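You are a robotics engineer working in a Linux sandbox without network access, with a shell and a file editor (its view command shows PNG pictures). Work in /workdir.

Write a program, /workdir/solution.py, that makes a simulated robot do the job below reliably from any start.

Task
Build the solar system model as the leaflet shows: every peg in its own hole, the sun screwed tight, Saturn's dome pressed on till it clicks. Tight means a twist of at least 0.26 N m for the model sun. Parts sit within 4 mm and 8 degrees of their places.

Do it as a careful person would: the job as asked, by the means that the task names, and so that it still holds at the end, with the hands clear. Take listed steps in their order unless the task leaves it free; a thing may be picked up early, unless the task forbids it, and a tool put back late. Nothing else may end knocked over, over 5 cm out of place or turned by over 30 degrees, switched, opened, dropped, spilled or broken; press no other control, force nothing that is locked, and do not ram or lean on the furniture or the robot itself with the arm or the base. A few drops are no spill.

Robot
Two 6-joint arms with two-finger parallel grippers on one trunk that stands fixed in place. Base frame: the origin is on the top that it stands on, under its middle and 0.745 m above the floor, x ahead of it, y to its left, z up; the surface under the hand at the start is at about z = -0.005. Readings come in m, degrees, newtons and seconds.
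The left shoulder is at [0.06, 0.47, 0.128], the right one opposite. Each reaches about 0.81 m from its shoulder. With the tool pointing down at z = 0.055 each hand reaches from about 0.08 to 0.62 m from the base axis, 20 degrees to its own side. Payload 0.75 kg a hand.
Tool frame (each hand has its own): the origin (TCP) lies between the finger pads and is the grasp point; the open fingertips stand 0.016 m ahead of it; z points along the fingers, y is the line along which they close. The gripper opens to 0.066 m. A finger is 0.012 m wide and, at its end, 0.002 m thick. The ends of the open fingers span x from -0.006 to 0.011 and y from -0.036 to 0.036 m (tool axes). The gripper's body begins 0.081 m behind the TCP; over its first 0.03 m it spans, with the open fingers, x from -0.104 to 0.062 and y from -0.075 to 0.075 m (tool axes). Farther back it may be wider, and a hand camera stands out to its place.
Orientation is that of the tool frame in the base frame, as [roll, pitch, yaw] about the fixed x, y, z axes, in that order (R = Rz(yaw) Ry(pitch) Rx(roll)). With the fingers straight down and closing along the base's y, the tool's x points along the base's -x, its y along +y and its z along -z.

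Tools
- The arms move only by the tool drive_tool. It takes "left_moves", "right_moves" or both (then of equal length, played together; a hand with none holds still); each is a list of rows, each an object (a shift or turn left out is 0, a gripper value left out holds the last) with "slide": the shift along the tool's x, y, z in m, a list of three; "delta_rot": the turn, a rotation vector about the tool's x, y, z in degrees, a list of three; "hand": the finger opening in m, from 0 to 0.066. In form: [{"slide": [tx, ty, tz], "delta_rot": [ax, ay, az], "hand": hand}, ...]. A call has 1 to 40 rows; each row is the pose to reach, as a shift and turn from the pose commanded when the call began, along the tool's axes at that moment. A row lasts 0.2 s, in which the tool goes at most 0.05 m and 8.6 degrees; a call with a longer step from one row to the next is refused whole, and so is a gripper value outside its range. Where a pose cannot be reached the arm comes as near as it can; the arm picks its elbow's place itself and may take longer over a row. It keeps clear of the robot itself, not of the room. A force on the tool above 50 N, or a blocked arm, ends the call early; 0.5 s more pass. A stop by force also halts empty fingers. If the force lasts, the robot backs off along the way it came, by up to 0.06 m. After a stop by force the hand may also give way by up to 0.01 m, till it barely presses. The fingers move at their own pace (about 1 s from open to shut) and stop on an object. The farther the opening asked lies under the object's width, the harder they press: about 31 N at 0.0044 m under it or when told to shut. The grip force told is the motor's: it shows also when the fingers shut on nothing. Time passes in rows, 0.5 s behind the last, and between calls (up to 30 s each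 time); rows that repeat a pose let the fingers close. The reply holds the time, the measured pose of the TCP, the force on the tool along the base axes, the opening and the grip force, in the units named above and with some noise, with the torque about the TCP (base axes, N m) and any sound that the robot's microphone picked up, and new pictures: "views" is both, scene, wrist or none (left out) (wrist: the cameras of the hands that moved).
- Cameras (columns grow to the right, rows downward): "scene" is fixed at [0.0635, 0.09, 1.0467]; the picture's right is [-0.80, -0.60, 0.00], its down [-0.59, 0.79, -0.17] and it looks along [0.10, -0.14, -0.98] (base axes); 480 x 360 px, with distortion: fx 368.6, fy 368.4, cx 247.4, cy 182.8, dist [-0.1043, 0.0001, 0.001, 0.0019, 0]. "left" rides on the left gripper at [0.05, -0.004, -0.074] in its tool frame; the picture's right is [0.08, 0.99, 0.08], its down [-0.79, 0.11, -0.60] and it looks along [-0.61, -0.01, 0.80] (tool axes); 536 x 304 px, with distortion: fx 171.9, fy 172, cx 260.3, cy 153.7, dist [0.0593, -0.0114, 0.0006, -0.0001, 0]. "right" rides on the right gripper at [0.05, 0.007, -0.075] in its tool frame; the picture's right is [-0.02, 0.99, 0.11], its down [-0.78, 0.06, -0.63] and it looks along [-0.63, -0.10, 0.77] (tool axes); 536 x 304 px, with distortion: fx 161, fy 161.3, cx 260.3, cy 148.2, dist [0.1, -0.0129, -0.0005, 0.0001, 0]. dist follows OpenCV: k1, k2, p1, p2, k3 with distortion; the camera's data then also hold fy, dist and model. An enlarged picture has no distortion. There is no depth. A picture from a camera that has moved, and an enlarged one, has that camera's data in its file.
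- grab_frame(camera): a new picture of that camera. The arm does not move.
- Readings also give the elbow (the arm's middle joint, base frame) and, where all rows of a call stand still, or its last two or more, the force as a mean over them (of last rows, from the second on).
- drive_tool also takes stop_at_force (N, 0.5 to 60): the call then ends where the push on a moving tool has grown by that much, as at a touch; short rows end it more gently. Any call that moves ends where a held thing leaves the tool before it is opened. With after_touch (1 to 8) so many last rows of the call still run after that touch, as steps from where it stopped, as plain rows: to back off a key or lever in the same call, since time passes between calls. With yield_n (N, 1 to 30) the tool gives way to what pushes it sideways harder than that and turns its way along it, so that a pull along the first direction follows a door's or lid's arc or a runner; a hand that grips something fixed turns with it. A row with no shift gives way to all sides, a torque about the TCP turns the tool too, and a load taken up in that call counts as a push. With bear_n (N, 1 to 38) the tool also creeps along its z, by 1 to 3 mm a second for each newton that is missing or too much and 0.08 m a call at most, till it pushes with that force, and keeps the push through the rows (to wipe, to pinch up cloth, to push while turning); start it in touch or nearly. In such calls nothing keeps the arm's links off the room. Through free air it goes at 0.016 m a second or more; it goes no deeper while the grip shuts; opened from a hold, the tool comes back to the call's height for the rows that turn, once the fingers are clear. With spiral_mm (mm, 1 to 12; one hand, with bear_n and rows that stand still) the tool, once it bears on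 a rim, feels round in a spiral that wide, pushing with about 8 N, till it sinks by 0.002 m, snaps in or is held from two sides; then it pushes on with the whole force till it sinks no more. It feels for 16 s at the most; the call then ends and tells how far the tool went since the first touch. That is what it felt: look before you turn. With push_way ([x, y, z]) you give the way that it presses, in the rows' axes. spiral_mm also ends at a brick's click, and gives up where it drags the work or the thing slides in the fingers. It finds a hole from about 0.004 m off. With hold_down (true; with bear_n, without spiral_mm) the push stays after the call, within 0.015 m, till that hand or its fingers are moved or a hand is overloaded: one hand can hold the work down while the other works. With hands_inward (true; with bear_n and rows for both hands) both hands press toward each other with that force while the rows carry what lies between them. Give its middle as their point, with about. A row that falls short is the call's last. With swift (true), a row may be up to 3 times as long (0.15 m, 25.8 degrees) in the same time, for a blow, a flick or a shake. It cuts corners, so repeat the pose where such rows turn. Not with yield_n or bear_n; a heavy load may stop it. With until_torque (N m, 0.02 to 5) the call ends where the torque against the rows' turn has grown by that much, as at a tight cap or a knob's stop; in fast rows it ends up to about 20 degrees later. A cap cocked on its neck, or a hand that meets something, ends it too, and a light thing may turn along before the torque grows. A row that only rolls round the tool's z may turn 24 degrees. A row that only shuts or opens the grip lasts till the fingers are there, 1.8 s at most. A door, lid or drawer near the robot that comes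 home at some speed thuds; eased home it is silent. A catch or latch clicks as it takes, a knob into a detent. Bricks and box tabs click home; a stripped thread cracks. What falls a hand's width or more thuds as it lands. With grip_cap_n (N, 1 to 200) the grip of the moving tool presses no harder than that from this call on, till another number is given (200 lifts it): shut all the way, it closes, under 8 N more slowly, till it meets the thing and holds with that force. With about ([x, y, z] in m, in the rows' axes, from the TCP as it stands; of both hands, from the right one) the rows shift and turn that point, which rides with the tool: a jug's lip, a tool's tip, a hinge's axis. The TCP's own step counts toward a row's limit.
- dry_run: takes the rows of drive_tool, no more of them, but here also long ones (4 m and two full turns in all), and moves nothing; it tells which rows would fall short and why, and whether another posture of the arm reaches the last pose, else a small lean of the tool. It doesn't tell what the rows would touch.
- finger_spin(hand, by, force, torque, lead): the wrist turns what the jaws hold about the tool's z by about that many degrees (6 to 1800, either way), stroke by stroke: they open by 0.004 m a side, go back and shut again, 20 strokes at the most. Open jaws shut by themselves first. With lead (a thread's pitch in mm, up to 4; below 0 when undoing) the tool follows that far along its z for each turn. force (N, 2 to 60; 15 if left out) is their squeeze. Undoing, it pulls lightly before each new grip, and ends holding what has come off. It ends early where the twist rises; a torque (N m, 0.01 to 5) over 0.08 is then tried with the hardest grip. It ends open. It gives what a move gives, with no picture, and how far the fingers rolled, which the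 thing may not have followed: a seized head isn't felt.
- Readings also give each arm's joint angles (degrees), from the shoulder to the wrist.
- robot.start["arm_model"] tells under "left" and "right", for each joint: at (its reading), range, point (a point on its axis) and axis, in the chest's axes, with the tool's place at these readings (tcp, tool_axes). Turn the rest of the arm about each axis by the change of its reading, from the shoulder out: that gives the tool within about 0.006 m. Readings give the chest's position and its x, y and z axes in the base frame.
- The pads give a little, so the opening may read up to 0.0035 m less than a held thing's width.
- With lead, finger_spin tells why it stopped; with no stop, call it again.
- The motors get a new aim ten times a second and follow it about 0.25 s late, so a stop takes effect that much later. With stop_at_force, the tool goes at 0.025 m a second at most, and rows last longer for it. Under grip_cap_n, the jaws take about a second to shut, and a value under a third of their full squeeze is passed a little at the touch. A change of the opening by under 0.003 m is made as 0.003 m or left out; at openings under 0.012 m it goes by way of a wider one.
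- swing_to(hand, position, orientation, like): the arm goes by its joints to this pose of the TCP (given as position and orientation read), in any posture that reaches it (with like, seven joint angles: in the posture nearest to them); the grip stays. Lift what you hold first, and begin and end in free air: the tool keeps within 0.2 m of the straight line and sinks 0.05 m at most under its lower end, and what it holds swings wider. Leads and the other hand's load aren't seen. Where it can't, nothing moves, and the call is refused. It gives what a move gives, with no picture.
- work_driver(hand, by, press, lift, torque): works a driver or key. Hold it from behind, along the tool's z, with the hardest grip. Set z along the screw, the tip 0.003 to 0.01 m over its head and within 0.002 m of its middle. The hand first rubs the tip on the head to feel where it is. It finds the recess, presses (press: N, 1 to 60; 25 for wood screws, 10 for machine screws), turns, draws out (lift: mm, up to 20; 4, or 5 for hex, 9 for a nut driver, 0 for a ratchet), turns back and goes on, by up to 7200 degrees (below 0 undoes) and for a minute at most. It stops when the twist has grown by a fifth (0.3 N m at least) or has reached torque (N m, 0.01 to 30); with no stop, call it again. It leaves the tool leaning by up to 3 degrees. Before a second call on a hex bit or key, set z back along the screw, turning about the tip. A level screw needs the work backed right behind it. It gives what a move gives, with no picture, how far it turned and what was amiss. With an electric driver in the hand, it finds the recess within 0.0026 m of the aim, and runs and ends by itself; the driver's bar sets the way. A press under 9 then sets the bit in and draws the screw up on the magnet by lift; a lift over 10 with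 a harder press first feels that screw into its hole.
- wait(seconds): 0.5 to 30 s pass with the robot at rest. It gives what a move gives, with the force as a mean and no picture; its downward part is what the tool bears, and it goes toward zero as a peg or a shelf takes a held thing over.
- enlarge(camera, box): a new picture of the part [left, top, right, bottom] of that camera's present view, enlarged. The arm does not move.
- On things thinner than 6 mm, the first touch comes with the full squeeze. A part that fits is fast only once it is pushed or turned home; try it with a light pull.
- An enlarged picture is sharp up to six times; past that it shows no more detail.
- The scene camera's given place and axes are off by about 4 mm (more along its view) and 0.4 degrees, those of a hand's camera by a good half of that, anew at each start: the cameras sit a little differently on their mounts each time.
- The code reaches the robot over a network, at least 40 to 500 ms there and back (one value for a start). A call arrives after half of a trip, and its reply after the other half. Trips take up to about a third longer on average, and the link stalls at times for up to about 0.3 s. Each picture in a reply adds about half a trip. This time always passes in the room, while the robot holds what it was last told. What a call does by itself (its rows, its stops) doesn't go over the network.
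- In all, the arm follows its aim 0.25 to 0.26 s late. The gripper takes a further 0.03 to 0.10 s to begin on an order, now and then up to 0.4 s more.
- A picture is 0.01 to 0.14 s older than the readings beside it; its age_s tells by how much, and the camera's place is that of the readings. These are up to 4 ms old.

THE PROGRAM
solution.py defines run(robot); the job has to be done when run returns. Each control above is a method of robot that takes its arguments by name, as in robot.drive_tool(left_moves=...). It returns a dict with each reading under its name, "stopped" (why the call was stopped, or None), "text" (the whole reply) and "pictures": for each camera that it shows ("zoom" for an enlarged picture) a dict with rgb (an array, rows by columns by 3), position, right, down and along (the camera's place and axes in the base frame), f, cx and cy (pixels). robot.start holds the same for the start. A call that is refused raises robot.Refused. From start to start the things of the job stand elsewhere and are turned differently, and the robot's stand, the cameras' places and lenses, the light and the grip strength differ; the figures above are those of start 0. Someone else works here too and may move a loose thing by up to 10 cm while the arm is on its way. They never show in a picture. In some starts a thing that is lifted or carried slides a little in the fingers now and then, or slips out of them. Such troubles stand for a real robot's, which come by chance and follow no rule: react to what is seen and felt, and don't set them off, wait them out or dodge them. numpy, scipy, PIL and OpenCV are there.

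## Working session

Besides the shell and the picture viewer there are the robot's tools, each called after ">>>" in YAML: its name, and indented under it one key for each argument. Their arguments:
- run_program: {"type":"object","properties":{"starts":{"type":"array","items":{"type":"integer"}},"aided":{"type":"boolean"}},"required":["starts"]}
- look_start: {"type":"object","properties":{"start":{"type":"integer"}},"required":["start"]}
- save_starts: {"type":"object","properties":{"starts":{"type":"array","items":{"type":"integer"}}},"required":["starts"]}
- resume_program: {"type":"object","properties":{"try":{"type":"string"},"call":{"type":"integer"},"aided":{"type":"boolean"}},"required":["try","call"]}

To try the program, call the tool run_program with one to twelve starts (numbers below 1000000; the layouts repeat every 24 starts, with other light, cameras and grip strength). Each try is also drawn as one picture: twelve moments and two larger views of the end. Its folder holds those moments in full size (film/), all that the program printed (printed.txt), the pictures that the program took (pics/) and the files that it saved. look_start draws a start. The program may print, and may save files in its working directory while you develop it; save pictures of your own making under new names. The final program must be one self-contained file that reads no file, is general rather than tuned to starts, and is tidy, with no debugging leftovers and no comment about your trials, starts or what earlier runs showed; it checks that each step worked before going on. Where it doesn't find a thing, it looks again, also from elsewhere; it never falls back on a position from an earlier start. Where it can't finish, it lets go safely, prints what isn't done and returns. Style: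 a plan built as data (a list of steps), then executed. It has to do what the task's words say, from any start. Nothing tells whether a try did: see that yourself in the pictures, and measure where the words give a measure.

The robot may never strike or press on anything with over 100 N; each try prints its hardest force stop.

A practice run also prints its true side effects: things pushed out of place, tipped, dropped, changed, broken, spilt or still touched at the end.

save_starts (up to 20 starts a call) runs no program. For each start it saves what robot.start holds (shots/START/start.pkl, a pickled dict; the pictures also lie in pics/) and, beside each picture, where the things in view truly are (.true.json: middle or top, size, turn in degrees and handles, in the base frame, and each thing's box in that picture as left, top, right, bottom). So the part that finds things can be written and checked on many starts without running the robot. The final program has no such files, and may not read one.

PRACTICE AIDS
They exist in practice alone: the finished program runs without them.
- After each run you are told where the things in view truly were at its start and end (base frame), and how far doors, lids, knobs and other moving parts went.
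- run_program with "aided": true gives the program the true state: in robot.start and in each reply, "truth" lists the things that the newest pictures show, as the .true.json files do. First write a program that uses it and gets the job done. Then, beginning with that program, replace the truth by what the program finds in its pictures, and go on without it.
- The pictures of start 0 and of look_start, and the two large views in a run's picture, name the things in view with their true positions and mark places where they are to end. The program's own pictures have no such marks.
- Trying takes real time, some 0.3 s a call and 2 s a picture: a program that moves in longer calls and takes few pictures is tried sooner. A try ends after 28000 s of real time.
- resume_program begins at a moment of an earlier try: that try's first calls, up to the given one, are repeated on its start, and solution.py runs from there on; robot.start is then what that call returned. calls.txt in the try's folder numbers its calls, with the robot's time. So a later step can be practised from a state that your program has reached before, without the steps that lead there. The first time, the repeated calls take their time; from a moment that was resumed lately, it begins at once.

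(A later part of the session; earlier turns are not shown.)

```bash
cd /workdir && cat src/25_parts.py
```

```text
# ------------------------------------------------------------------ the loose parts

def spread_directions(n):
    z, azimuth = np.linspace(1, -.85, n), np.arange(n) * np.pi * (3 - 5 ** .5)
    return np.c_[np.sqrt(1 - z * z)[:, None] * np.c_[np.cos(azimuth), np.sin(azimuth)], z]


DIRECTIONS = spread_directions(5000)


class Part:
    """One part: its ball's centre and its upward axis.  What lies under floor is hidden."""

    def __init__(self, name, scale, centre, axis=UP, floor=-np.inf):
        shape = SHAPES[name]
        self.name, self.scale, self.centre, self.axis = name, scale, centre, axis
        self.radius, self.floor = scale * shape.radius, floor
        self.span, self.rods = scale * np.array(shape.span), scale * np.array(shape.rods)
        self.prints = [(scale * r, scale * height, step) for r, height, step in shape.prints]
        self.length, self.top = -self.rods[:, 1].min(), max(self.span[1], self.rods[:, 2].max())
        self.match = self.support = 0.

    def at(self, centre, axis=UP, floor=-np.inf):
        return Part(self.name, self.scale, centre, axis, floor)

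    def moved(self, shift, R=np.eye(3)):
        return self.at(shift + R @ self.centre, R @ self.axis)

    @property
    def foot(self):
        return self.centre - self.length * self.axis

    @property
    def tilt(self):
        return angle_between(self.axis, UP)

    @property
    def lying_tilt(self):
        return np.arccos((self.radius - self.rods[0, 0]) / self.length)

    @property
    def least_height(self):
        """How near its centre can come to the ground."""
        return min(self.radius, self.length, self.top)

    def bounds(self, margin=.004):
        return np.r_[self.centre + (1.2 * self.radius + margin) * SIX_WAYS,
                     self.foot + (self.rods[0, 0] + margin) * SIX_WAYS]

    def on_ball(self, X):
        return norm(X - self.centre, axis=-1) < 1.05 * self.radius

    def contains(self, X):
        height = (X - self.centre) @ self.axis
        far2 = dot(X - self.centre, X - self.centre)
        inside = (far2 < (self.radius - 1e-4) ** 2) & within(height, *self.span)
        for radius, bottom, top in self.rods:
            inside |= (far2 - height ** 2 < (radius - 1e-4) ** 2) & within(height, bottom, top)
        return inside

    def outline(self, view, rods, prints):
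        """The edges that this view would show: points, the directions across them, and steps."""
        sight = self.centre - view.C
        round_sight = circle(48) @ tip_over(UP, sight).T
        sine = min(self.radius / norm(sight), .9)
        X = self.radius * (np.sqrt(1 - sine ** 2) * round_sight - sine * unit(sight))
        exists = within(X @ self.axis, *self.span) | (not rods)
        lines = [(X[exists], np.cross(sight, round_sight)[exists], 0)]
        circles = list(self.prints) if prints else []
        for radius, bottom, top in self.rods if rods else []:
            circles += [(radius, height, 0) for height in {bottom, top or bottom}]
            side = np.cross(self.axis, sight)
            sine, side = min(radius / norm(side), 1), unit(side)
            core = np.arange(bottom + .001, top, .002)[:, None] * self.axis
            for way in (1, -1):
                spoke = way * np.sqrt(1 - sine ** 2) * side + sine * np.cross(self.axis, side)
                lines.append((core + radius * spoke, np.tile(way * self.axis, (len(core), 1)), 0))
        spokes = circle(48) @ tip_over(UP, self.axis).T
        for radius, height, step in circles:
            some = spokes[::3 if radius < .01 else 1]
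            lines.append((height * self.axis + radius * some, np.cross(some, self.axis), step))
        X, T, steps = (np.concatenate(column) for column in
                       zip(*[(self.centre + X, T, np.full(len(X), step)) for X, T, step in lines]))
        rays = unit(X - view.C)
        hidden = self.contains(X - np.geomspace(.0007, .07, 22)[:, None, None] * rays).any(0)
        grazing = (steps != 0) & (self.span[1] > 0) & (dot(unit(X - self.centre), rays) > -.35)
        merging = ~self.on_ball(X) & (abs(norm(np.cross(rays, sight), axis=1) - self.radius) < .001)
        seen = view.shows(X) & ~hidden & ~grazing & ~merging & (X[:, 2] > self.floor)
        return X[seen], unit(np.cross(T, rays))[seen], steps[seen]

    def edge_offsets(self, view, reach, rods=True):
        """Outline points, their normals, pixels per metre and each edge's offset (or nan)."""
        prints = rods and (reach <= .002 or self.name != 'dome')
        X, N, steps = self.outline(view, rods, prints)
        if len(X) == 0:
            return X, N, X[:, 0], X[:, 0]
        uv = view.pixel(X)
        n = (view.pixel(X + 1e-4 * N) - uv) / 1e-4
        zoom, n = norm(n, axis=1), unit(n)
        span, gap = np.maximum(zoom * reach, 2.5), np.maximum(.8, zoom * .00015)[:, None, None]
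        line = uv[:, None] + (np.linspace(-1, 1, 25) * span[:, None])[..., None] * n[:, None]
        along = n[:, None, ::-1] * [1.5, -1.5]
        a, b = (sum((sample(view.rgb, line + gap * (way * n[:, None] + k * along)) + 10.) ** 2
                    for k in (-1, 0, 1)) for way in (1, -1))
        slope = (a - b) / a.mean(1, keepdims=True) ** .75
        response = np.where(steps[:, None] == 0, norm(slope, axis=-1),
                            np.maximum(0, .6 * steps[:, None] * slope.sum(-1)))
        response *= 1 - .5 * np.linspace(-1, 1, 25) ** 2
        at, place, ok = peak(response)
        ok &= response[at] > .5 + 2 * np.percentile(response, 15, axis=1)
        return X, N, zoom, np.where(ok, place * span, np.nan)

    def offset_to(self, other):
        return np.r_[other.centre - self.centre, np.cross(self.axis, other.axis)]

    def fit(self, views, reaches=(.003, .0015, .001), rods=True, slack=.2, expected=None):
        """Move the part onto its edges in these views; match becomes the share that is found.

        Beside the pose, the unknowns are how thick the ball and the rods look and each view's aim.
        """
        for reach in reaches:
            rows, errors = [], []
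            for i, view in enumerate(views):
                X, N, zoom, error = self.edge_offsets(view, reach, rods)
                on_ball, aims = self.on_ball(X), np.zeros((len(X), 2 * len(views)))
                aims[:, 2 * i:2 * i + 2] = N @ view.M[:, :2] * norm(self.centre - view.C)
                J = np.c_[N, np.cross(X - self.centre, N), on_ball, ~on_ball, aims]
                weight = np.minimum(1, (2500 / zoom) ** .5)
                rows.append(J * (zoom * weight)[:, None])
                errors.append(error * weight)
            error = np.concatenate(errors + [[]])
            found = np.isfinite(error)
            if found.sum() < 12:
                self.match, self.support = 0., -np.inf
                return self
            back = np.r_[self.offset_to(expected or self), np.zeros(2 + 2 * len(views))]
            shift = np.hypot(.0006 if expected else .005, norm(back[:3]))
            lean = np.hypot(slack, norm(back[3:]) / 2)
            prior = np.repeat([shift, lean, .00007, .0004], [3, 3, 2, 2 * len(views)])
            x, left, _ = robust_step(np.concatenate(rows)[found], error[found], prior,
                                     floor=.35, start=3000 * reach, likely=back)
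            self.centre, self.axis = self.centre + x[:3], rot(x[3:6]) @ self.axis
        self.match = (abs(left) < max(.6, 35 * self.radius)).sum() / (len(error) + 10)
        self.support = (self.match - .5) * (len(error) + 10)
        return self

    def proof(self, view, rods=True):
        """How much of the outline parts two colours, with a warm one inside the rods."""
        X, N, zoom, error = self.edge_offsets(view, .0007, rods)
        if self.match == 0 or len(X) == 0:
            return -np.inf
        beside = np.array([X + .0012 * N, X - .0012 * N])
        outer, inner = np.sqrt(sample(view.rgb, view.pixel(beside)) + 10.)
        proof = np.minimum(norm(outer - inner, axis=1) / 1.5, 1) * (abs(error) < .4 + .00015 * zoom)
        cold = (inner[:, 2] > inner[:, 0]) & ~self.on_ball(X)
        return np.sum(np.where(cold, -1, proof - .2))

    def refit(self, view, slack, held=False):
        """The best fit in one view near this pose; slack is how far its axis may be off."""
        def merit(part, rods):
            evidence = part.support if self.prints else part.proof(view, rods)
            return evidence - 2 * np.log(1 + (norm(part.foot - self.foot) / .002) ** 2)

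        def best_of(poses, rods):
            tries = [self.at(*pose, self.floor).fit([view], (.002, .001, .0007), rods, slack, self)
                     for pose in poses]
            return max(tries, key=lambda part: merit(part, rods))

        shifts = scatter(view.tool[1][:, 1], 5) if held else scatter(self.centre - view.C, 3)
        slips = np.outer(np.arange(-.01, .011, .004), self.axis)
        poses = [(self.centre + shift, self.axis) for shift in np.r_[.003 * shifts, slips]]
        best = best_of(poses, self.name in SATURN + ('jupiter',))
        for spread in [.15, .075] if slack > .01 else []:
            axes = unit(best.axis + spread * scatter(best.axis, 3))
            best, poses = best_of(poses + [(best.centre, axis) for axis in axes], True), poses[:1]
        return best

    def likely_axes(self, views, count=6):
        """The axes for which both sides of the peg or collar would lie on edges."""
        radius = self.rods[0, 0]
        heights = np.linspace(self.radius + .001, self.length - .002, 5)[:, None, None]
        score = 0
        for view in views:
            sight = self.centre - view.C
            side = unit(np.cross(DIRECTIONS, sight))
            for way in (1, -1):
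                X = self.centre - heights * DIRECTIONS + way * radius * side
                a, b = (np.sqrt(sample(view.rgb, view.pixel(X + step * side)) + 10.)
                        for step in (-.0015, .0015))
                beside = angle_between(X - view.C, sight) > (self.radius + .002) / norm(sight)
                contrast = np.minimum(norm(a - b, axis=-1), 2) - 1
                score += (contrast * (beside & view.shows(X))).sum(0)
        axes = []
        for _ in range(count):
            axes.append(DIRECTIONS[np.argmax(score)])
            score = np.where(DIRECTIONS @ axes[-1] > .98, -np.inf, score)
        return axes

    def recognise(self, views, possible):
        """Fit a part of which only the rough place is known."""
        def merit(part):
            return possible(part), part.support

        views = best_views(views, self.centre, self.radius)
        tries = [self.at(self.centre, self.axis, self.floor).fit(views, (.001, .001))]
        if self.name in SATURN:
            upright = self.at(self.centre).fit(views, (.004, .0025, .0015), slack=.001)
            tries.append(upright.fit(views, (.001, .001)))
        if self.length > self.radius:
            ball = self.at(self.centre).fit(views, (.004, .002, .001), rods=False)
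            if ball.match > (.25 if self.name == 'bowl' else .42):
                axes = ball.likely_axes(views)
                axes += [unit(unit(flat(axis)) * np.tan(self.lying_tilt) + UP) for axis in axes[:2]]
                tries += [self.at(ball.centre, axis).fit(views) for axis in axes + [UP, self.axis]]
        for _ in range(3):    # a short collar is caught only from nearly the right axis
            best = max(tries, key=merit)
            if self.name == 'sun' and .5 < best.match < .85:
                axes = unit(best.axis + .15 * scatter(best.axis, 2))
                tries += [self.at(best.centre, axis).fit(views) for axis in axes]
        return max(tries, key=merit)

    def colour_error(self, views):
        """How far the ball's hue lies from its usual ones."""
        spots = self.centre + self.radius * np.r_[.35 * circle(8), .7 * circle(12)]
        seen = [sample(v.rgb, v.pixel(spots[None]))[0][v.shows(spots)] + 1.
                for v in best_views(views, self.centre, self.radius)]
        hues = unit(np.concatenate(seen + [np.zeros((1, 3))]))
        return norm(np.median(hues, axis=0) - SHAPES[self.name].colour, axis=-1).min()


def best_views(views, centre, radius, count=6):
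    """The pictures, from different places, that show most of a ball there."""
    points = centre + radius * SIX_WAYS
    rated = [(v.shows(points).mean() ** 2 * v.f ** .3 / norm(centre - v.C), v)
             for v in views if v.inside(v.pixel(centre))]
    chosen = []
    for rating, view in sorted(rated, key=lambda pair: -pair[0]):
        if rating > 0 and all(norm(view.C - other.C) > .01 for other in chosen):
            chosen.append(view)
    return chosen[:count]


class EdgeVotes:
    """Proposes places for round things: each edge votes for the centres that would explain it."""

    def __init__(self, views):
        self.edges = []
        for view in views:
            rays, across, widths = view.edges()
            sectors = (np.arctan2(across[:, 1], across[:, 0]) * 4 / np.pi + 8).astype('i1')
            columns = view.C[None], rays, across, unit(flat(across)), widths
            self.edges.append([sectors] + [column.T.astype('f4', order='C') for column in columns])

    def places(self, radius, height, is_ball, count):
        radius, height, cell = np.float32([radius, height, .001 + radius / 10])
        corner, shape = np.array([[-.05], [-.6]], 'f4'), (int(.75 / cell), int(1.2 / cell))
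        votes = np.zeros((*shape, 8), 'f4')
        for edges, way in itertools.product(self.edges, (1, -1)):
            sectors, eye, rays, across, level, widths = edges
            start = eye + way * radius * (across if is_ball else level)
            far = (height - start[2]) / rays[2]
            i, j = ((start[:2] + far * rays[:2] - corner) / cell).astype('i4')
            ok = (far > 0) & (i > 0) & (j > 0) & (i < shape[0]) & (j < shape[1])
            index = (i * shape[1] + j) * 8 + ((sectors + 2 * way) & 7)
            np.add.at(votes.ravel(), index[ok], (far * widths)[ok])
        votes = cv2.GaussianBlur(votes, (3, 3), .7) / radius
        score = np.log(votes + .03).mean(2) - .5 * np.log(cv2.blur(votes, (9, 9)) + .03).mean(2)
        tops = np.argwhere(score == cv2.dilate(score, np.ones((7, 7))))
        tops = tops[np.argsort(-score[tops[:, 0], tops[:, 1]])[:count]]
        return [(score[tuple(top)], np.r_[corner[:, 0] + cell * (top + .5), height])
                for top in tops]


def find_parts(names, views, disc, possible, hints=()):
    """The named parts that show in the views at possible places.

    Hints are poses to try first, for a lost part; that one may also lie on top of something.
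    """
    def guesses(part):
        yield from hints
        low = disc.world([0, 0, TABLE_LEVEL])[2] + part.least_height
        standing = part.length + (STUD_HEIGHT if hints else -.018)
        high = disc.origin[2] + max(standing, part.least_height)
        kinds = {'ring': [False], 'bowl': [False, True]}.get(part.name, [True])
        places = [place for height in np.arange(high, low - .002, -.003) for is_ball in kinds
                  for place in votes.places(part.radius, height, is_ball, 30)]
        tried = []
        for _, centre in sorted(places, key=lambda place: -place[0]):
            new = all(norm(centre - other) > .008 for other in tried)
            if new and possible(part.at(centre, -UP)):
                tried.append(centre)
                yield part.at(centre)

    votes, found, parts = EdgeVotes(views), [], {}
    queues = {name: guesses(Part(name, disc.scale, None)) for name in names}
    for count in (30, 30, 60):
        doubtful = [queues[name] for name in names if name not in parts or parts[name].match < .7]
        for guess in [guess for queue in doubtful for guess in itertools.islice(queue, count)]:
            if guess.colour_error(views) < .28:
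                part = guess.recognise(views, possible)
                if part.match > .4 and possible(part):
                    found.append((part.match - part.colour_error(views), part))
        parts = {}
        for rating, part in sorted(found, key=lambda pair: -pair[0]):
            free = all(norm(part.centre - other.centre) > max(part.radius, other.radius)
                       for other in parts.values())
            if rating > .3 and free and part.name not in parts:
                parts[part.name] = part
    return parts
```

```bash
cd /workdir && cat src/30_arm.py src/40_plan.py
```

```text
# ------------------------------------------------------------------ the arms

OPEN, BASE_RADIUS, BASE_HEIGHT = .066, .09, .07
TCP, TIPS = np.zeros(3), np.array([.003, 0, .016])
STIFFNESS = np.array([43, 265, 227, 78, 37, 10.4])
# How far the joints come to rest behind their aims when they turn down and when they turn up.
LAG = np.array([[-.25, -1.7, -1., 0, 0, -.4], [.35, -.35, -.1, 0, 0, .4]]) * DEG
STICKY = LAG[0] < LAG[1]
JOINT_AXES = [2, 1, 1, 2, 1, 2]
JOINT_LIMITS = np.radians([[-170, 170], [-85, 78], [22, 160], [-100, 100], [20, 120], [-165, 165]])
# Expected size of an arm's errors: joint zeros, camera shift and turn, base shift and
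# tilt, lengths of upper arm and forearm.
ERROR_SIZES = np.r_[.03, .02, .02, .08, .05, .04, [.0025] * 3, [.004] * 3,
                    [.008] * 3, .006, .006, .0015, .0015]
NO_ERROR = 0 * ERROR_SIZES


class Arm:
    """One arm.  Poses are true ones unless called read or aim; the load is in tool axes."""

    def __init__(self, robot, side):
        self.robot, self.side, self.reply = robot, side, robot.start
        model = robot.start['arm_model'][side]
        chest = np.array(robot.start['chest position'])
        points, tcp = np.array(model['point']) + chest, np.array(model['tcp']) + chest
        self.shoulder, self.sign = points[1], np.sign(points[1, 1])
        self.links = norm([points[3] - points[1], points[5] - points[3], tcp - points[5]], axis=1)
        self.lens = robot.start['pictures'][side]
        C, M = camera_pose(self.lens)
        R = rot(rotvec(np.array(model['tool_axes']).T))
        self.mount = R.T @ (C - self.read()[0]), R.T @ M
        self.error = NO_ERROR
        self.aim, self.aim_known, self.lag = self.angles, False, LAG
        self.opening, self.load, self.heard = OPEN, None, ''

    # -- kinematics

    def base(self, error):
        return self.shoulder + error[12:15], turn(0, error[15]) @ turn(1, error[16])

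    def forward(self, q, error=NO_ERROR):
        p, R = self.base(error)
        upper, fore, hand = self.links + np.r_[error[17:], 0]
        for i, length in enumerate([0, upper, fore, 0, 0, hand]):
            R = R @ turn(JOINT_AXES[i], q[..., i] + error[i])
            p = p + length * R[..., 2]
        return p, R

    def joints(self, p, R, error=NO_ERROR):
        origin, B = self.base(error)
        upper, fore, hand = self.links + np.r_[error[17:], 0]
        x, y, z = np.moveaxis((p - hand * R[..., 2] - origin) @ B, -1, 0)
        waist = np.arctan2(y, x)
        elbow = np.arccos(np.clip((x * x + y * y + z * z - upper ** 2 - fore ** 2)
                                  / (2 * upper * fore), -1, 1))
        lift = np.arctan2(np.hypot(x, y), z) - np.arctan2(fore * np.sin(elbow),
                                                          upper + fore * np.cos(elbow))
        W = inv(B @ turn(2, waist) @ turn(1, lift + elbow)) @ R
        return np.stack([waist, lift, elbow, np.arctan2(W[..., 1, 2], W[..., 0, 2]),
                         np.arccos(np.clip(W[..., 2, 2], -1, 1)),
                         np.arctan2(W[..., 2, 1], -W[..., 2, 0])], -1) - error[:6]

    def camera(self, q, error=None):
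        error = self.error if error is None else error
        p, R = self.forward(q, error)
        return p + R @ (self.mount[0] + error[6:9]), R @ rot(error[9:12]) @ self.mount[1]

    def leeway(self, p, R):
        """How far the joints stay from their limits at these poses."""
        q = self.joints(p, R, self.error)
        return np.minimum(q - JOINT_LIMITS[:, 0], JOINT_LIMITS[:, 1] - q).min(-1)

    def base_gap(self, p, R, points):
        """How far the motors' aims for these poses keep tool points off the arm's own base."""
        p, R = self.forward(self.joints(p, R, self.error) + self.lag[1])
        x, y, z = np.moveaxis(p[:, None] + points @ inv(R) - flat(self.shoulder), -1, 0)
        return np.hypot((np.hypot(x, y) - BASE_RADIUS).clip(0), (z - BASE_HEIGHT).clip(0)).min(1)

    # -- readings

    def reading(self, name):
        return self.reply[f'{self.side}_{name}']

    def read(self):
        R = Rotation.from_euler('xyz', self.reading('orientation'), degrees=True).as_matrix()
        return np.array(self.reading('position')), R

    @property
    def angles(self):
        return self.joints(*self.read())

    def pose(self):
        return self.forward(self.angles, self.error)

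    def place_of(self, point=TCP):
        p, R = self.pose()
        return p + R @ point

    def held(self):
        return self.load.moved(*self.pose())

    # -- camera

    def enlarge(self, box):
        reply = self.robot.enlarge(camera=self.side, box=[int(round(b)) for b in box])
        return View(reply['pictures']['zoom'], self)

    def look(self, points=None):
        """The sharpest picture that holds those of the points which the camera can see."""
        lens = self.lens
        size = np.array(lens['rgb'].shape[1::-1])
        if points is None:
            return self.enlarge([0, 0, *size])
        C, M = self.camera(self.angles)
        d = (points - C) @ M
        xy = np.clip(d[:, :2] / np.maximum(d[:, 2:], .01), -1.8, 1.8)
        r2 = dot(xy, xy)[:, None]
        uv = lens['f'] * xy * (1 + lens['dist'][0] * r2 + lens['dist'][1] * r2 ** 2)
        uv = np.clip(uv + [lens['cx'], lens['cy']], 0, size)
        half = size * np.clip((np.ptp(uv, axis=0) / size).max(), 1 / 5, 1) / 2
        middle = np.clip((uv.min(0) + uv.max(0)) / 2, half, size - half)
        return self.enlarge([*(middle - half), *(middle + half)])

    def scan(self):
        """Overlapping enlarged pictures of all that shows above and between the fingers."""
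        size = np.array(self.lens['rgb'].shape[1::-1])
        corners = [(x, y) for y in (0, .29) for x in (0, .3, .6)] + [(.3, .58)]
        return [self.enlarge([*(size * c), *(size * np.add(c, .4))]) for c in corners]

    # -- motion

    def drive(self, aims, opening=None, **options):
        """Send the motors through these joint angles, a row each.  Tells if they fell short."""
        catch_up = int(abs(aims[0] - self.aim)[:5].max() / (2 * DEG))
        aims = np.r_[np.linspace(self.aim, aims[0], catch_up + 2)[1:-1], aims]
        for first in range(0, len(aims), 40):
            p0, R0 = self.forward(self.aim)
            rows = [{'slide': (R0.T @ (p - p0)).tolist(),
                     'delta_rot': (rotvec(R0.T @ R) / DEG).tolist()}
                    for p, R in zip(*self.forward(aims[first:first + 40]))]
            if opening is not None:
                self.opening = rows[0]['hand'] = float(np.clip(opening, 0, OPEN))
            self.reply = self.robot.drive_tool(**{self.side + '_moves': rows}, **options)
            self.heard += str(self.reply.get('heard') or '')
            self.aim = aims[first:first + 40][-1]
            stopped = self.reply['stopped'] or 'out of reach' in self.reply['text']
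            if stopped or 'bear_n' in options:
                self.aim, self.aim_known = self.angles + self.lag.mean(0), False
                return stopped
        return None

    def reset_aim(self):
        """Make the motors' aim known exactly; to be done in free air."""
        if not self.aim_known:
            aim = self.angles
            self.reply = self.robot.swing_to(hand=self.side, position=self.reading('position'),
                                             orientation=self.reading('orientation'))
            self.aim, self.aim_known = aim, True

    def lead(self, rising, still):
        """How far the aims have to lie beyond the wanted angles."""
        return np.where(still, self.lag.mean(0), np.where(rising, self.lag[1], self.lag[0]))

    def learn_lag(self, wanted, rising, gain):
        """Note by how much the joints have missed these angles, coming through free air."""
        if self.aim_known:
            change = gain * (np.array([~rising, rising]) | ~STICKY) * (wanted - self.angles)
            self.lag = LAG + np.clip(self.lag - LAG + change, -1.5 * DEG, 1.5 * DEG)

    def follow(self, path, pace=.035, touch=False, **options):
        """Drive along a finely drawn path of poses.  Tells if the hand was held back."""
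        q = self.joints(*path, self.error)
        p, R = path
        cost = np.maximum(norm(np.diff(p, axis=0), axis=1) / pace,
                          norm(rotvec(inv(R[:-1]) @ R[1:]), axis=1) / (6 * DEG))
        gone = np.r_[0, np.cumsum(cost + 1e-9)]
        rows = np.r_[0, .5, np.ones(int(gone[-1])), .5].cumsum()
        q = np.stack([np.interp(rows / rows[-1] * gone[-1], gone, j) for j in q.T], -1)
        rising, still = np.gradient(q, axis=0) > 0, np.ptp(q, axis=0) <= .15 * DEG
        stopped = self.drive(q + self.lead(rising, still), **options)
        stopped = stopped or norm(self.place_of() - p[-1]) > .03
        if not touch and not stopped:
            self.learn_lag(q[-1], rising[-1], .6 * ((abs(q[-1] - q[-3]) > .4 * DEG) | ~STICKY))
        return stopped

    def slide(self, goal, R=None, point=TCP, pace=.012, **options):
        """Move a point that rides with the tool straight to its goal."""
        p0, R0 = self.pose()
        t = np.linspace(0, 1, 20)[:, None]
        axes = rot(t * rotvec((R0 if R is None else R) @ R0.T)) @ R0
        line = (1 - t) * (p0 + R0 @ point) + t * goal
        return self.follow((line - axes @ point, axes), pace, **options)

    def jacobian(self, q, point):
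        """Where a tool point is at these angles, and how it moves with each of them."""
        p, R = self.forward(q + 1e-5 * np.eye(7, 6), self.error)
        places = p + R @ point
        return places[6], (places[:6] - places[6]).T / 1e-5

    def approach(self, goal, R, point, way, gaps):
        """Bring a tool point exactly to the goal along a way, pausing so far short of it.

        A sticky joint either keeps its direction or stands still, and the others make up for it.
        Past the goal, the hand stops where it feels a touch.
        """
        places = goal - np.outer(gaps, way)
        self.slide(places[0], R, point, pace=.008)
        q = self.joints(places - R @ point, R, self.error)
        rising, pace = q[-1] > q[0], abs(q[-1] - q[0]) / len(q)
        still = STICKY & (pace < np.where(pace == pace[1:3].min(), .25, .15) * DEG)
        for i in range(1, len(q)):
            before = self.angles
            wanted = np.where(still, before, q[i])
            place, J = self.jacobian(wanted, point)
            share = np.where(STICKY, .25, 1) * ~still
            wanted += share * (np.linalg.pinv(J * share, .02) @ (places[i] - place))
            aim = wanted + self.lead(rising, still)
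            if gaps[i - 1] > 0:
                free = np.array(self.reading('ft_force'))
            stopped = self.drive([(self.aim + aim) / 2, aim])
            dbg('    down', mm(gaps[i]), mm(self.place_of(point) - places[i]), self.reading('ft_force'), still * 1)
            if stopped or gaps[i] < 0 and (free - self.reading('ft_force')) @ way > 3.5:
                return
            if gaps[i] > 0:
                ahead = rising == (before > wanted)
                waiting = STICKY & ahead & (abs(self.angles - before) < .05 * DEG)
                self.learn_lag(wanted, rising, ~(still | waiting) / (i + .3))

    def roll(self, angle, pace=22 * DEG, **options):
        """Turn the last joint alone to this angle."""
        aims = np.tile(self.aim, (int(abs(angle - self.aim[5]) / pace) + 1, 1))
        aims[:, 5] = np.linspace(self.aim[5], angle, len(aims) + 1)[1:]
        return self.drive(aims, **options)

    def press(self, newtons, point=TCP, shift=TCP):
        """Lean straight down on what the hand touches at that point, by the joints' spring."""
        J = self.jacobian(self.angles, point)[1]
        torque = -newtons * J[2]
        play = (self.lag[1] - self.lag[0]) / 2 * np.tanh(torque / .3)
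        aim = self.angles + self.lag.mean(0) + play + torque / STIFFNESS + np.linalg.pinv(J) @ shift
        aim[5] = self.aim[5]
        rows = int(abs(aim - self.aim).max() / (.4 * DEG)) + 2
        return self.drive(np.linspace(self.aim, aim, rows)[1:])

    def grip(self, opening, squeeze=200):
        self.drive([self.aim], opening, grip_cap_n=squeeze)
        self.opening = max(self.opening, self.reading('grip_width'))

    def holds(self, part):
        return -.0065 < self.reading('grip_width') - 2 * part.radius < .002

    def arc(self, poses, n=40):
        """A path through these poses that swings about the shoulder."""
        keys = []
        for p, R in poses:
            wrist = p - self.links[2] * R[:, 2] - self.shoulder
            azimuth = np.arctan2(wrist[1], wrist[0])
            R = tool_axes(azimuth).T @ R
            lean = tip_over(UP, R[:, 2])
            keys.append([azimuth, *(turn(2, -azimuth) @ (p - self.shoulder)), *rotvec(lean),
                         rotvec(lean.T @ R)[2]])
        k = np.concatenate([np.linspace(a, b, n) for a, b in zip(keys, keys[1:])])
        p = self.shoulder + np.einsum('nij,nj->ni', turn(2, k[:, 0]), k[:, 1:4])
        return p, tool_axes(k[:, 0]) @ rot(k[:, 4:7]) @ turn(2, k[:, 7])

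    def swing(self, x, y, z, heading, tilt):
        """Go to a pose high over the table; it is given for the left hand, in degrees."""
        goal = np.array([x, self.sign * y, z]), tool_axes(self.sign * heading * DEG, tilt * DEG)
        self.follow(self.arc([self.pose(), goal]))


class Calibration:
    """Fits both arms' errors, the disc's pose and the kit's scale to pictures of the disc."""

    def __init__(self, arms, disc):
        self.arms, self.disc = arms, disc
        self.sights = {arm: [] for arm in arms}
        self.usual = np.r_[disc.origin, disc.yaw, disc.scale, NO_ERROR, NO_ERROR]
        self.sizes = np.r_[.05, .05, .02, .2, .04, ERROR_SIZES, ERROR_SIZES]
        self.state = 0 * self.sizes

    def add(self, view):
        floor = np.diag([.0002] * 3 + [.0006] * 3) ** 2
        weight = np.linalg.inv(np.linalg.cholesky(view.covariance + floor))
        self.sights[view.arm].append((view.joints, self.disc.local(view.C),
                                      turn(2, -self.disc.yaw) @ view.M, weight))
        self.solve()

    def apply(self, state):
        x = self.usual + state * self.sizes
        self.disc.origin, self.disc.yaw, self.disc.scale = x[:3], x[3], x[4]
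        for arm, error in zip(self.arms, np.split(x[5:], 2)):
            arm.error = error

    def misfit(self, state, data):
        self.apply(state)
        out = []
        for arm, (q, place, axes, weight) in data.items():
            C, M = arm.camera(q)
            seen = turn(2, self.disc.yaw) @ axes
            shift = np.einsum('ni,nij->nj', C - self.disc.world(place), seen)
            D = inv(seen) @ M
            twist = (D - inv(D))[:, [2, 0, 1], [1, 2, 0]] / 2
            out.append(np.einsum('nij,nj->ni', weight, np.c_[shift, twist]))
        return np.concatenate(out)

    def solve(self):
        data = {arm: [np.array(c) for c in zip(*rows)] for arm, rows in self.sights.items() if rows}
        eye = np.eye(len(self.state))
        for k in range(8):
            r = self.misfit(self.state, data)
            J = np.array([(self.misfit(self.state + 1e-4 * e, data) - r).ravel() / 1e-4
                          for e in eye])
            weighted = J / np.repeat(1 + (k > 1) * dot(r, r) / 30, 6)
            step = np.linalg.solve(weighted @ J.T + eye, weighted @ r.ravel() + self.state)
            self.state -= step
            if k > 1 and abs(step).max() < .01:
                break
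        self.apply(self.state)


# ------------------------------------------------------------------ choosing poses

def hand_points(opening):
    """Points on the fingers, their rail, the cameras and the wrist, in tool axes."""
    points = [block([-.022, 0, .022], np.linspace(-.077, .077, 13), [-.07, -.098]),
              block([.042, .054, .066], [-.014, 0, .014], [-.067, -.095]),
              block(np.linspace(-.12, -.06, 5), [-.026, 0, .026], [-.092, -.14])]
    points += [.048 * circle(10) + z * UP for z in (-.135, -.17, -.205, -.24)]
    for z in (.016, .01, .004, -.004, -.014, -.025, -.036, -.047, -.06):
        low, high, thick = (np.interp(z, [-.047, .016], ends)
                            for ends in ([-.03, -.005], [.032, .011], [.027, .003]))
        ys = np.outer([1, -1], [opening / 2, opening / 2 + thick]).ravel()
        points.append(block(np.linspace(low, high, 3), ys, [z]))
    return np.concatenate(points)


def opening_for(part):
    return min(OPEN, 2 * part.radius + .016)


class Terrain:
    """The heights of all that the hands keep clear of, widened by several margins."""
    CELL, CORNER, SHAPE = .002, np.array([-.2, -.8]), (550, 800)

    def __init__(self, board, leaflet, disc, parts, tried):
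        self.middle, self.tried = disc.origin, tried
        xy = self.CORNER + self.CELL * (np.moveaxis(np.indices(self.SHAPE), 0, -1) + .5)
        X = np.dstack([xy, np.zeros(self.SHAPE)])
        x, y, _ = np.moveaxis(board.local(X), -1, 0)
        on_board = (abs(x) < BOARD_HALF[0]) & (abs(y) < BOARD_HALF[1])
        level = np.where(on_board, BOARD_LEVEL, TABLE_LEVEL)
        level[norm(disc.local(X)[..., :2], axis=-1) < DISC_RADIUS] = 0
        along, behind, _ = np.moveaxis((X - leaflet.middle) @ leaflet.axes, -1, 0)
        card = np.minimum(LEAFLET_SLOPE * (behind + .008), 10 * (leaflet.half + .035 - abs(along)))
        clutter = np.minimum(x - .39, .11)
        level = np.maximum(level, TABLE_LEVEL + np.maximum(np.minimum(card, .28), clutter))
        self.ground = board.origin[2] + board.scale * level
        for mx, my, half_x, half_y, top in FIXTURES:
            level[(abs(x - mx) < half_x) & (abs(y - my) < half_y)] = top
        height = board.origin[2] + board.scale * level
        for radius, top in ((.055, .055), (.035, .105), (.024, 1.)):
            height[norm(xy, axis=-1) < radius] = top
        height[(abs(xy[..., 0]) < .11) & (abs(abs(xy[..., 1]) - .47) < .11)] = .025
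        height[norm(abs(xy - [.06, 0]) - [0, .47], axis=-1) < .095] = .085
        for part in parts:
            bounds = part.bounds()
            X = block(*(np.arange(a, b, .0015) for a, b in zip(bounds.min(0), bounds.max(0))))
            X = X[part.contains(X)]
            np.maximum.at(height, self.cells(X), X[:, 2])
        self.maps = [cv2.dilate(height, cv2.getStructuringElement(cv2.MORPH_ELLIPSE, (n, n)))
                     for n in (3, 7, 13, 25)]
        self.maps[-1] = np.maximum(self.maps[0], np.minimum(self.maps[-1], board.origin[2] + .07))

    def cells(self, X):
        index = np.clip((X[..., :2] - self.CORNER) / self.CELL, 0, np.subtract(self.SHAPE, 1))
        return tuple(np.moveaxis(index.astype(int), -1, 0))

    def allows(self, part):
        """Whether the part could lie like this without being sunk in the ground."""
        centre, foot = (X[2] - self.ground[self.cells(X)] + .004 for X in (part.centre, part.foot))
        return centre > part.least_height and foot > -HOLE_DEPTH * (part.name in HOLES)

    def depths(self, p, R, points):
        """For each margin, how deep these tool points would lie in the terrain."""
        X = p[:, None] + points @ inv(R)
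        cells = self.cells(X)
        return np.array([(heights[cells] - X[..., 2]).max(1) for heights in self.maps])

    def rate(self, arm, goal, R, point, opening, back):
        """The cost of bringing a tool point to the goal with these axes, from so far back."""
        p = goal - np.einsum('...ij,...j', R, point)
        R = np.broadcast_to(R, p.shape + (3,))
        before = p - back * R[..., 2]
        above = flat(before) + UP * np.maximum(before[..., 2:], p[..., 2:] + .095 * (back > 0))
        leeway = np.min([arm.leeway(place, R) for place in (p, before, above)], axis=0)
        ok, cost = leeway > 3 * DEG, np.full(leeway.shape, np.inf)
        points = hand_points(opening)
        depths = np.maximum(*(self.depths(place[ok], R[ok], points) for place in (p, before)))
        gap = np.minimum(*(arm.base_gap(place[ok], R[ok], points) for place in (p, before)))
        tilt = angle_between(R[ok][..., 2], -UP)
        elbow = arm.joints(p[ok], R[ok], arm.error)[:, 2]
        cost[ok] = (np.clip(depths[:3].T / .003, 0, [5, 1, 1]) @ [20, 4, 1]
                    + (tilt / (30 * DEG)) ** 2
                    + np.exp(1 - leeway[ok] / (6 * DEG))
                    + np.exp((50 * DEG - elbow) / (15 * DEG))
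                    + np.exp((.033 - gap) / .006))
        return cost

    def rate_holding(self, arm, part, R, point):
        """The cost of holding the part where it is."""
        cost = self.rate(arm, part.centre, R, point, opening_for(part), part.radius + .02)
        inward = flat(self.middle - part.centre)
        if norm(inward) < DISC_RADIUS:    # the camera has to see the disc
            leaning_out = (-R[..., 2] @ inward / .05).clip(0, 1)
            cost += (1 + R[..., 0] @ inward / .1) ** 2 * (.6 + leaning_out)
        for place, axes in self.tried:
            if norm(place - part.centre) < .01:
                cost += 10 * (norm(R - axes, axis=(-1, -2)) < .5)
        return cost


# Places between the pads for a ball's centre: x and z in tool axes, and a cost.
GRIP_POINTS = [(.002, .008, 0), (.002, .012, 1.5), (.005, .012, 2), (-.001, .012, 2)]
SPINS = turn(2, np.arange(24) * 15 * DEG)
Grasp = namedtuple('Grasp', 'cost arm axes point')


def grasp_table(part):
    """Ways to take the part: the tool's axes against its axis, the grip point and the cost.

    The tool tilts about the closing line and leans across it.
    """
    most = 36 if part.name == 'sun' else 24 if part.radius > .01 else 12
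    leans = [0] if part.name in SATURN else range(-most, most + 1, 12)
    tilts = [tilt for tilt in range(-136, 137, 8) if abs(abs(tilt) - part.tilt / DEG) < 73]
    shows_foot = 40 if part.name == 'sun' else 16
    rows = [(turn(0, lean * DEG) @ tool_axes(0., tilt * DEG), [x, 0, z],
             cost + (lean / 15) ** 2 + min(tilt - shows_foot, 0) ** 2 * shows_foot / 6400)
            for x, z, cost in GRIP_POINTS for lean in leans for tilt in tilts]
    if part.name == 'dome':    # the fingertips have to stay above the ring
        rows = [(tool_axes(0., np.arctan(slope)),
                 [.003 + x, 0, .0125 + .008 * abs(slope) - x * slope],
                 500 * abs(x) + 12 * abs(slope))
                for x in (-.003, 0, .003) for slope in np.linspace(-.56, .56, 9)]
    if part.name == 'ring':    # to lift it off a flat surface
        rows.append((tool_axes(0.), [.003, 0, .015], 4))
    return [np.array(column) for column in zip(*rows)]


def rate_grasps(terrain, arm, table, part):
    """For each way to hold the part as it lies: the least cost and the tool's axes for that."""
    axes, points, costs = table
    lying = tip_over(UP, part.axis) @ turn(2, np.arctan2(part.axis[1], part.axis[0]))
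    R = lying @ SPINS @ axes[:, None]
    cost = np.concatenate([terrain.rate_holding(arm, part, R[i:i + 40], points[i:i + 40, None])
                           for i in range(0, len(R), 40)])
    return cost.min(1) + costs / 2, R[np.arange(len(R)), cost.argmin(1)], points


def best_grasp(terrain, arms, part, goal):
    """The best way to take the part so that it can be put down as the goal."""
    grasps, table = [], grasp_table(part)
    for arm in arms:
        cost, axes, points = rate_grasps(terrain, arm, table, part)
        cost = cost + rate_grasps(terrain, arm, table, goal.moved(.003 * UP))[0]
        grasps.append(Grasp(cost.min(), arm, axes[cost.argmin()], points[cost.argmin()]))
    return min(grasps, key=lambda grasp: grasp.cost)
```

```bash
cd /workdir && sed -n 1,330p src/50_job.py
```

```text
# ------------------------------------------------------------------ the job

# Poses of the left hand (the right one mirrors them): x, y, z, heading and tilt in degrees.
REST = (.28, .45, .22, 0, 0)
SURVEY = [(.29, .05, .20, -20, 0), (.19, .02, .15, 10, 20), (.21, .05, .18, -160, 5),
          (.14, .20, .18, -70, 15), (.12, .30, .20, 10, 0), (.24, .42, .20, -120, 0),
          (.27, .42, .19, 0, 5), (.42, .42, .19, -70, 0), (.33, .24, .18, 0, 10),
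          (.37, .20, .17, -110, 15)]
CARRIER = {'ring': 'bowl', 'dome': 'ring'}
GAPS = [.024, .018, .013, .008, .003]
# Twists in N m as read, which includes up to 0.15 of the wrist's own friction.
TIGHT, THREAD_END = .42, .6


class Trouble(Exception):
    """Something did not work out; the step may be tried again."""


class Builder:
    """Knows where things are, and has a method for each kind of step in PLAN."""

    def __init__(self, robot):
        self.arms = [Arm(robot, side) for side in ('left', 'right')]
        self.arm = self.disc = self.board = self.leaflet = self.calibration = None
        self.parts, self.done = {}, []
        self.mirages = []     # what was taken for a part from afar and is none
        self.tried = []       # places and tool axes; a second try there is made with other axes

    @property
    def fitted(self):
        return [name for action, name in self.done if action == 'fit']

    @property
    def snapped(self):
        return any('snap' in arm.heard for arm in self.arms)

    # -- getting about

    def terrain(self, without=None):
        parts = [part for part in self.parts.values() if part.name != without]
        return Terrain(self.board, self.leaflet, self.disc, parts, self.tried)

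    def use(self, arm):
        """Make room for this arm (or for none) by sending the one at work to its rest."""
        if self.arm not in (None, arm):
            self.travel(np.multiply(REST[:3], [1, self.arm.sign, 1]), tool_axes(0.))
        self.arm = arm

    def route(self, p, R):
        """The lowest safe path from over the hand to over that pose, or None.

        It may bow to either side, and may keep the hand from turning close to its ends.
        """
        arm = self.arm
        terrain, ends = self.terrain(), [arm.pose(), (p, R)]
        inner = [(place + .4 * flat(self.disc.origin - place), axes) for place, axes in ends]
        points = np.r_[hand_points(arm.opening), arm.load.bounds() if arm.load else [TCP]]
        bends, vias = (0, -.04, .04, -.08, .08), ([], inner[:1], inner[1:], inner)
        best, found = .6, None
        for bend, via in itertools.product(bends, vias):
            path, axes = arm.arc([ends[0], *via, ends[1]])
            bow = np.sin(np.linspace(0, np.pi, len(path)))[:, None]
            path += bend * bow * unit(flat(path - arm.shoulder))
            level = (path[:, 2] + terrain.depths(path, axes, points)[-1]).max() + .018
            path[:, 2] = np.linspace(max(level, path[0, 2]), max(level, p[2]), len(path))
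            cost = level + abs(bend) / 2 + .02 * len(via) - 2 * min(0, arm.leeway(path, axes).min())
            if cost < best:
                best, found = cost, (path, axes)
        dbg('  travel', mm(p), found and (mm(found[0][[0, -1], 2]), len(found[0]), round(arm.leeway(*found).min() / DEG)), 'cost', round(best, 3))
        return found

    def travel(self, p, R, opening=None):
        """Rise, cross, and come down to the pose."""
        arm, route = self.arm, self.route(p, R)
        if route is None:
            raise Trouble('there is no free way for the hand')
        path, axes = route
        stopped = path[0, 2] > arm.place_of()[2] + .003 and arm.slide(path[0], pace=.025)
        arm.reset_aim()
        stopped = stopped or arm.follow((path, axes), opening=opening)
        if stopped or path[-1, 2] > p[2] + .003 and arm.slide(p, R, pace=.02):
            raise Trouble('the arm was stopped on its way')

    def hover(self, part, closing=TCP):
        """Bring the fingertips over a part, to close along that line if any.  Gives their axes."""
        terrain, top = self.terrain(part.name), part.centre + part.top * UP
        axes = (SPINS[:, None] @ tool_axes(0., [0, .2, .4])).reshape(-1, 3, 3)
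        askew = 30 * (axes[:, :, 0] @ unit(closing)) ** 2
        costs = {arm: terrain.rate(arm, top, axes, TIPS, .03, .02) + askew for arm in self.arms}
        self.use(min(self.arms, key=lambda arm: costs[arm].min()))
        R = axes[costs[self.arm].argmin()]
        self.travel(top + .03 * UP - R @ TIPS, R, opening_for(part))
        return R

    # -- looking

    def calibrate(self, arm):
        if self.disc is None:
            ahead = np.array([.31, 0, .02])
            self.disc = Disc.find(arm.look(ahead + circle(8) * [.15, .24, 0]), ahead)
            if self.disc is None:
                return
            self.calibration = Calibration(self.arms, self.disc)
        view = arm.look(self.disc.world(.115 * circle(12)))
        placed = self.disc.snap(view) and self.disc.track(view)
        if not placed and len(self.calibration.sights[arm]) > 2:
            view.place()
            placed = self.disc.track(view)
        if placed:
            self.calibration.add(view)

    def survey(self, _=None):
        """Take pictures all over the table and find the parts; the first time, calibrate too."""
        self.use(None)
        views = []
        for arm in self.arms:
            arm.swing(*REST)
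            arm.reset_aim()
        for arm in self.arms:
            arm.grip(OPEN)
            for pose in SURVEY:
                arm.swing(*pose)
                views += arm.scan()
                if self.board is None:
                    self.calibrate(arm)
            arm.swing(*REST)
        if self.disc is None or min(map(len, self.calibration.sights.values())) < 4:
            self.disc = None
            raise Trouble('the orbit disc was not seen well enough')
        self.board = self.board or Disc(self.disc.origin, self.disc.yaw, self.disc.scale)
        dbg('disc', self.disc.origin, self.disc.yaw / DEG, self.disc.scale, [len(s) for s in self.calibration.sights.values()])
        for view in views:
            view.place()
        self.leaflet = find_leaflet(views, self.board)
        self.note_parts([name for name in SHAPES if name not in self.fitted], views)

    def note_parts(self, names, views, hints=(), least=0.):
        """Find these parts where nothing else is known to be."""
        terrain = self.terrain()
        may_overlap = names + [name for name in self.fitted if name in SATURN]
        taken = self.mirages + [p for p in self.parts.values() if p.name not in may_overlap]

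        def possible(part):
            free = all(norm(part.centre - other.centre) > other.radius for other in taken)
            return free and terrain.allows(part)

        found = find_parts(names, views, self.disc, possible, hints) if views else {}
        dbg('found', *[f'{n}{mm(p.centre).round().astype(int).tolist()} t{p.tilt / DEG:.0f} m{p.match:.2f}' for n, p in found.items()])
        self.parts.update({name: part for name, part in found.items() if part.match > least})

    def go_round(self, centre, distance):
        """Take the camera to several sides of a place, pausing at each."""
        terrain, point = self.terrain(), distance * UP
        axes = SPINS[:, None] @ tool_axes(0., np.arange(0, 41, 10) * DEG)
        axes = axes.reshape(4, -1, 3, 3)[:, :15]
        costs = {arm: terrain.rate(arm, centre, axes, point, OPEN, 0) for arm in self.arms}
        self.use(min(self.arms, key=lambda arm: np.minimum(costs[arm].min(1), 8).sum()))
        sides = [R[cost.argmin()] for R, cost in zip(axes, costs[self.arm]) if cost.min() < 8]
        for R in sorted(sides, key=lambda R: self.arm.joints(centre - R @ point, R)[5]):
            if self.route(centre - R @ point, R):
                self.travel(centre - R @ point, R, OPEN)
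                yield self.arm

    def look_round(self, part):
        sides = self.go_round(flat(part.centre) + self.disc.origin * UP, .135)
        return [view for arm in sides for view in arm.scan()]

    def locate(self, name):
        """The part's pose; a lost one is sought near its last place, then everywhere."""
        if name in self.parts and self.parts[name].match == 0:
            views, last = self.look_round(self.parts[name]), self.parts.pop(name)
            self.note_parts([name], views, [last, self.seat(last, name)[0]], .55)
        if name not in self.parts:
            self.survey()
        if name not in self.parts:
            self.mirages.clear()
            raise Trouble(f'the {name} is nowhere to be seen')
        part = self.parts[name]
        if part.tilt > 10 * DEG or part.match < .65 or name == 'sun' and not self.sits(part, name):
            self.inspect(part)
        return self.parts[name]

    def inspect(self, part):
        """Settle the part's pose by close pictures from several sides."""
        room = part.centre + (max(part.length, part.radius) + .006) * np.r_[SIX_WAYS, circle(8)]
        views = [arm.look(room) for arm in self.go_round(part.centre, .06 + part.radius)]
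        if len(views) > 1:
            seen = self.parts[part.name] = part.recognise(views, self.terrain().allows)
            dbg('inspected', part.name, mm(seen.centre), seen.axis, round(seen.match, 2), len(views))
            if seen.match < .45:
                self.mirages.append(part)
                self.lose(part, 'did not show from nearby')

    def lose(self, part, how):
        """Keep only the part's last place, and have its steps done again."""
        self.parts[part.name] = part.at(part.centre, part.axis)
        self.done = [step for step in self.done if step[1] != part.name]
        raise Trouble(f'the {part.name} {how}')

    def see(self, part, slack=.02):
        """A fresh fit of the part, from where the hand is."""
        seen = part.refit(self.arm.look(part.bounds(.01)), slack)
        dbg('  see', part.name, mm(seen.centre - part.centre), 'foot', mm(seen.foot - part.foot), 'tilt', round(seen.tilt / DEG, 1), 'match', round(seen.match, 2))
        if seen.match < .38 or norm(seen.centre - part.centre) > .007:
            self.lose(part, 'is not where it was')
        self.parts[part.name] = seen
        return seen

    def view_of_disc(self):
        """A picture whose camera is placed by the disc's print, or None."""
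        disc, view, fits = self.disc, self.arm.look(self.disc.world(.115 * circle(12))), []
        for shift in .005 * scatter(UP, 3):
            view.place(shift)
            fits.append((disc.track(view) or disc.track(disc.find_turn(view)), view.C, view.M))
        placed, view.C, view.M = max(fits, key=lambda fit: fit[0])
        if not placed:
            view = self.arm.look()
            placed = disc.snap(view) and disc.track(view)
        return view if placed else None

    def see_disc(self, near):
        """Place the disc anew, most exactly near that point, and with it all that it carries."""
        view = self.view_of_disc()
        if view is None:
            dbg('  NO TRACK')
            return
        C, M = self.arm.camera(view.joints)
        D = M @ view.M.T
        yaw = rotvec(D)[2]
        R = turn(2, yaw)
        shift = C + D @ (near - view.C) - R @ near
        dbg('  disc', mm(shift + R @ near - near), (rotvec(D) / DEG).round(2))
        self.disc = Disc(shift + R @ self.disc.origin, self.disc.yaw + yaw, self.disc.scale)
        for name in self.fitted:
            self.parts[name] = self.parts[name].moved(shift, R)

    def disc_lies_level(self):
        view = self.view_of_disc()
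        dbg('  disc tilt', view and round(angle_between(UP @ view.M, UP @ self.arm.camera(view.joints)[1]) / DEG, 1))
        return view and angle_between(UP @ view.M, UP @ self.arm.camera(view.joints)[1]) < 1.5 * DEG

    def check_hold(self):
        arm = self.arm
        if not arm.holds(arm.load):
            part, arm.load = arm.held(), None
            arm.grip(opening_for(part))    # the fingers may have shut on something else
            below = flat(part.centre) + self.disc.origin * UP
            self.lose(part.at(below), 'slipped out of the fingers')

    def see_load(self):
        """Measure how the part sits in the fingers."""
        self.check_hold()
        arm = self.arm
        part, (p, R) = arm.held(), arm.pose()
        seen = part.refit(arm.look(part.bounds(.012)), .02, held=True)
        dbg('  load', mm(R.T @ (seen.centre - p)), 'moved', mm(R.T @ (seen.centre - part.centre)), 'foot', mm(R.T @ (seen.foot - part.foot)), 'match', round(seen.match, 2), arm.reading('grip_width'))
        if seen.match > .45:
            arm.load = seen.moved(-R.T @ p, R.T)
        if part.name == 'ring' and abs(arm.load.axis[1]) > 2.5 * DEG:
            arm.grip(0, squeeze=8)    # held askew, it would creep out of a hard grip

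    # -- places

    def seat(self, part, hole):
        """The part as it is let go at that place, and how far it has sunk in or on by then."""
        axis, scale = UP, self.disc.scale
        if hole in HOLES:
            foot, sunk = self.disc.world(HOLES[hole] - HOLE_DEPTH * UP), scale * HOLE_DEPTH
        elif hole == 'sun':
            foot, sunk = self.disc.world(THREAD_START * UP), scale * (STUD_HEIGHT - THREAD_START)
        elif hole == 'ring':
            bowl = self.parts['bowl']
            foot, axis, sunk = bowl.centre, bowl.axis, scale * PIN_HEIGHT
        else:
            ring, gap = self.parts['ring'], 0 if self.snapped else SNAP_TRAVEL
            foot, axis = ring.centre + (ring.top + gap) * ring.axis, ring.axis
            sunk = scale * PIN_HEIGHT - 2 * ring.top - gap
        return part.at(foot + part.length * axis, axis, self.disc.origin[2] + .001), sunk

    def sits(self, part, hole):
        """Whether the part is at that place, given the play of a peg in its hole."""
        off = part.centre - self.seat(part, hole)[0].centre
        return -.003 - THREAD_START < off[2] < .003 and norm(flat(off)) < .0055

    def resting_places(self, part, tilts):
        """Poses of the part, so far off the upright, on a free and level spot for each arm."""
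        spots = block(np.arange(.08, .42, .02), np.arange(-.34, .35, .02), [0.])
        terrain = self.terrain(part.name)
        ground = terrain.maps[-1][terrain.cells(spots[:, None] + np.r_[.04 * circle(12), [TCP]])]
        for arm in self.arms:
            distance = norm(spots - [.15, .15 * arm.sign, 0], axis=1)
            best = np.argmin(30 * np.ptp(ground, axis=1) + distance)
            for tilt, heading in itertools.product(tilts, circle(8)):
                cos, sin = np.cos(tilt), np.sin(tilt)
                height = max(part.length * cos + part.rods[0, 0] * sin, part.radius * sin)
                axis = cos * UP + sin * heading
                yield part.at(spots[best] + (ground[best].max() + height) * UP, axis)

    def choose_move(self, part):
        """A grasp, and where it takes the part: to its place, or to a stop for a new grasp."""
        terrain, goal = self.terrain(part.name), self.seat(part, part.name)[0]
        direct = best_grasp(terrain, self.arms, part, goal)
        moves, stops = [(direct.cost, direct, goal, part.name)], []
        if direct.cost > 8 and part.name in HOLES:
            empty = [hole for hole in HOLES if hole not in self.fitted + [part.name]]
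            stops += [(self.seat(part, hole)[0], hole, 3) for hole in empty]
        if direct.cost > 16 and part.tilt > 30 * DEG:
            stops += [(stop, None, 8) for stop in self.resting_places(part, [part.lying_tilt])]
        for stop, hole, bother in stops:
            first = best_grasp(terrain, self.arms, part, stop)
            second = best_grasp(terrain, self.arms, stop, goal)
            moves.append((first.cost + second.cost + bother, first, stop, hole))
        cost, grasp, stop, hole = min(moves, key=lambda move: move[0])
        dbg('MOVE', part.name, 'to', hole, grasp.arm.side, 'cost', round(cost, 1), 'direct', round(direct.cost, 1), 'tilt', round(angle_between(grasp.axes[:, 2], -UP) / DEG), 'axis in tool', grasp.axes.T @ part.axis, mm(grasp.point))
        if cost > 50:
            raise Trouble(f'the hands cannot get at the {part.name}')
        return grasp, stop, hole

    # -- handling

    def pick(self, part, grasp):
        _, arm, R, point = grasp
        self.tried.append((part.centre, R))
        self.use(arm)
        self.travel(part.centre - R @ (point + (part.radius + .02) * UP), R, opening_for(part))
        part = self.see(part)
        arm.approach(part.centre, R, point, R[:, 2], np.subtract(GAPS, GAPS[-1]))
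        if norm(arm.place_of(point) - part.centre) > .006:
```

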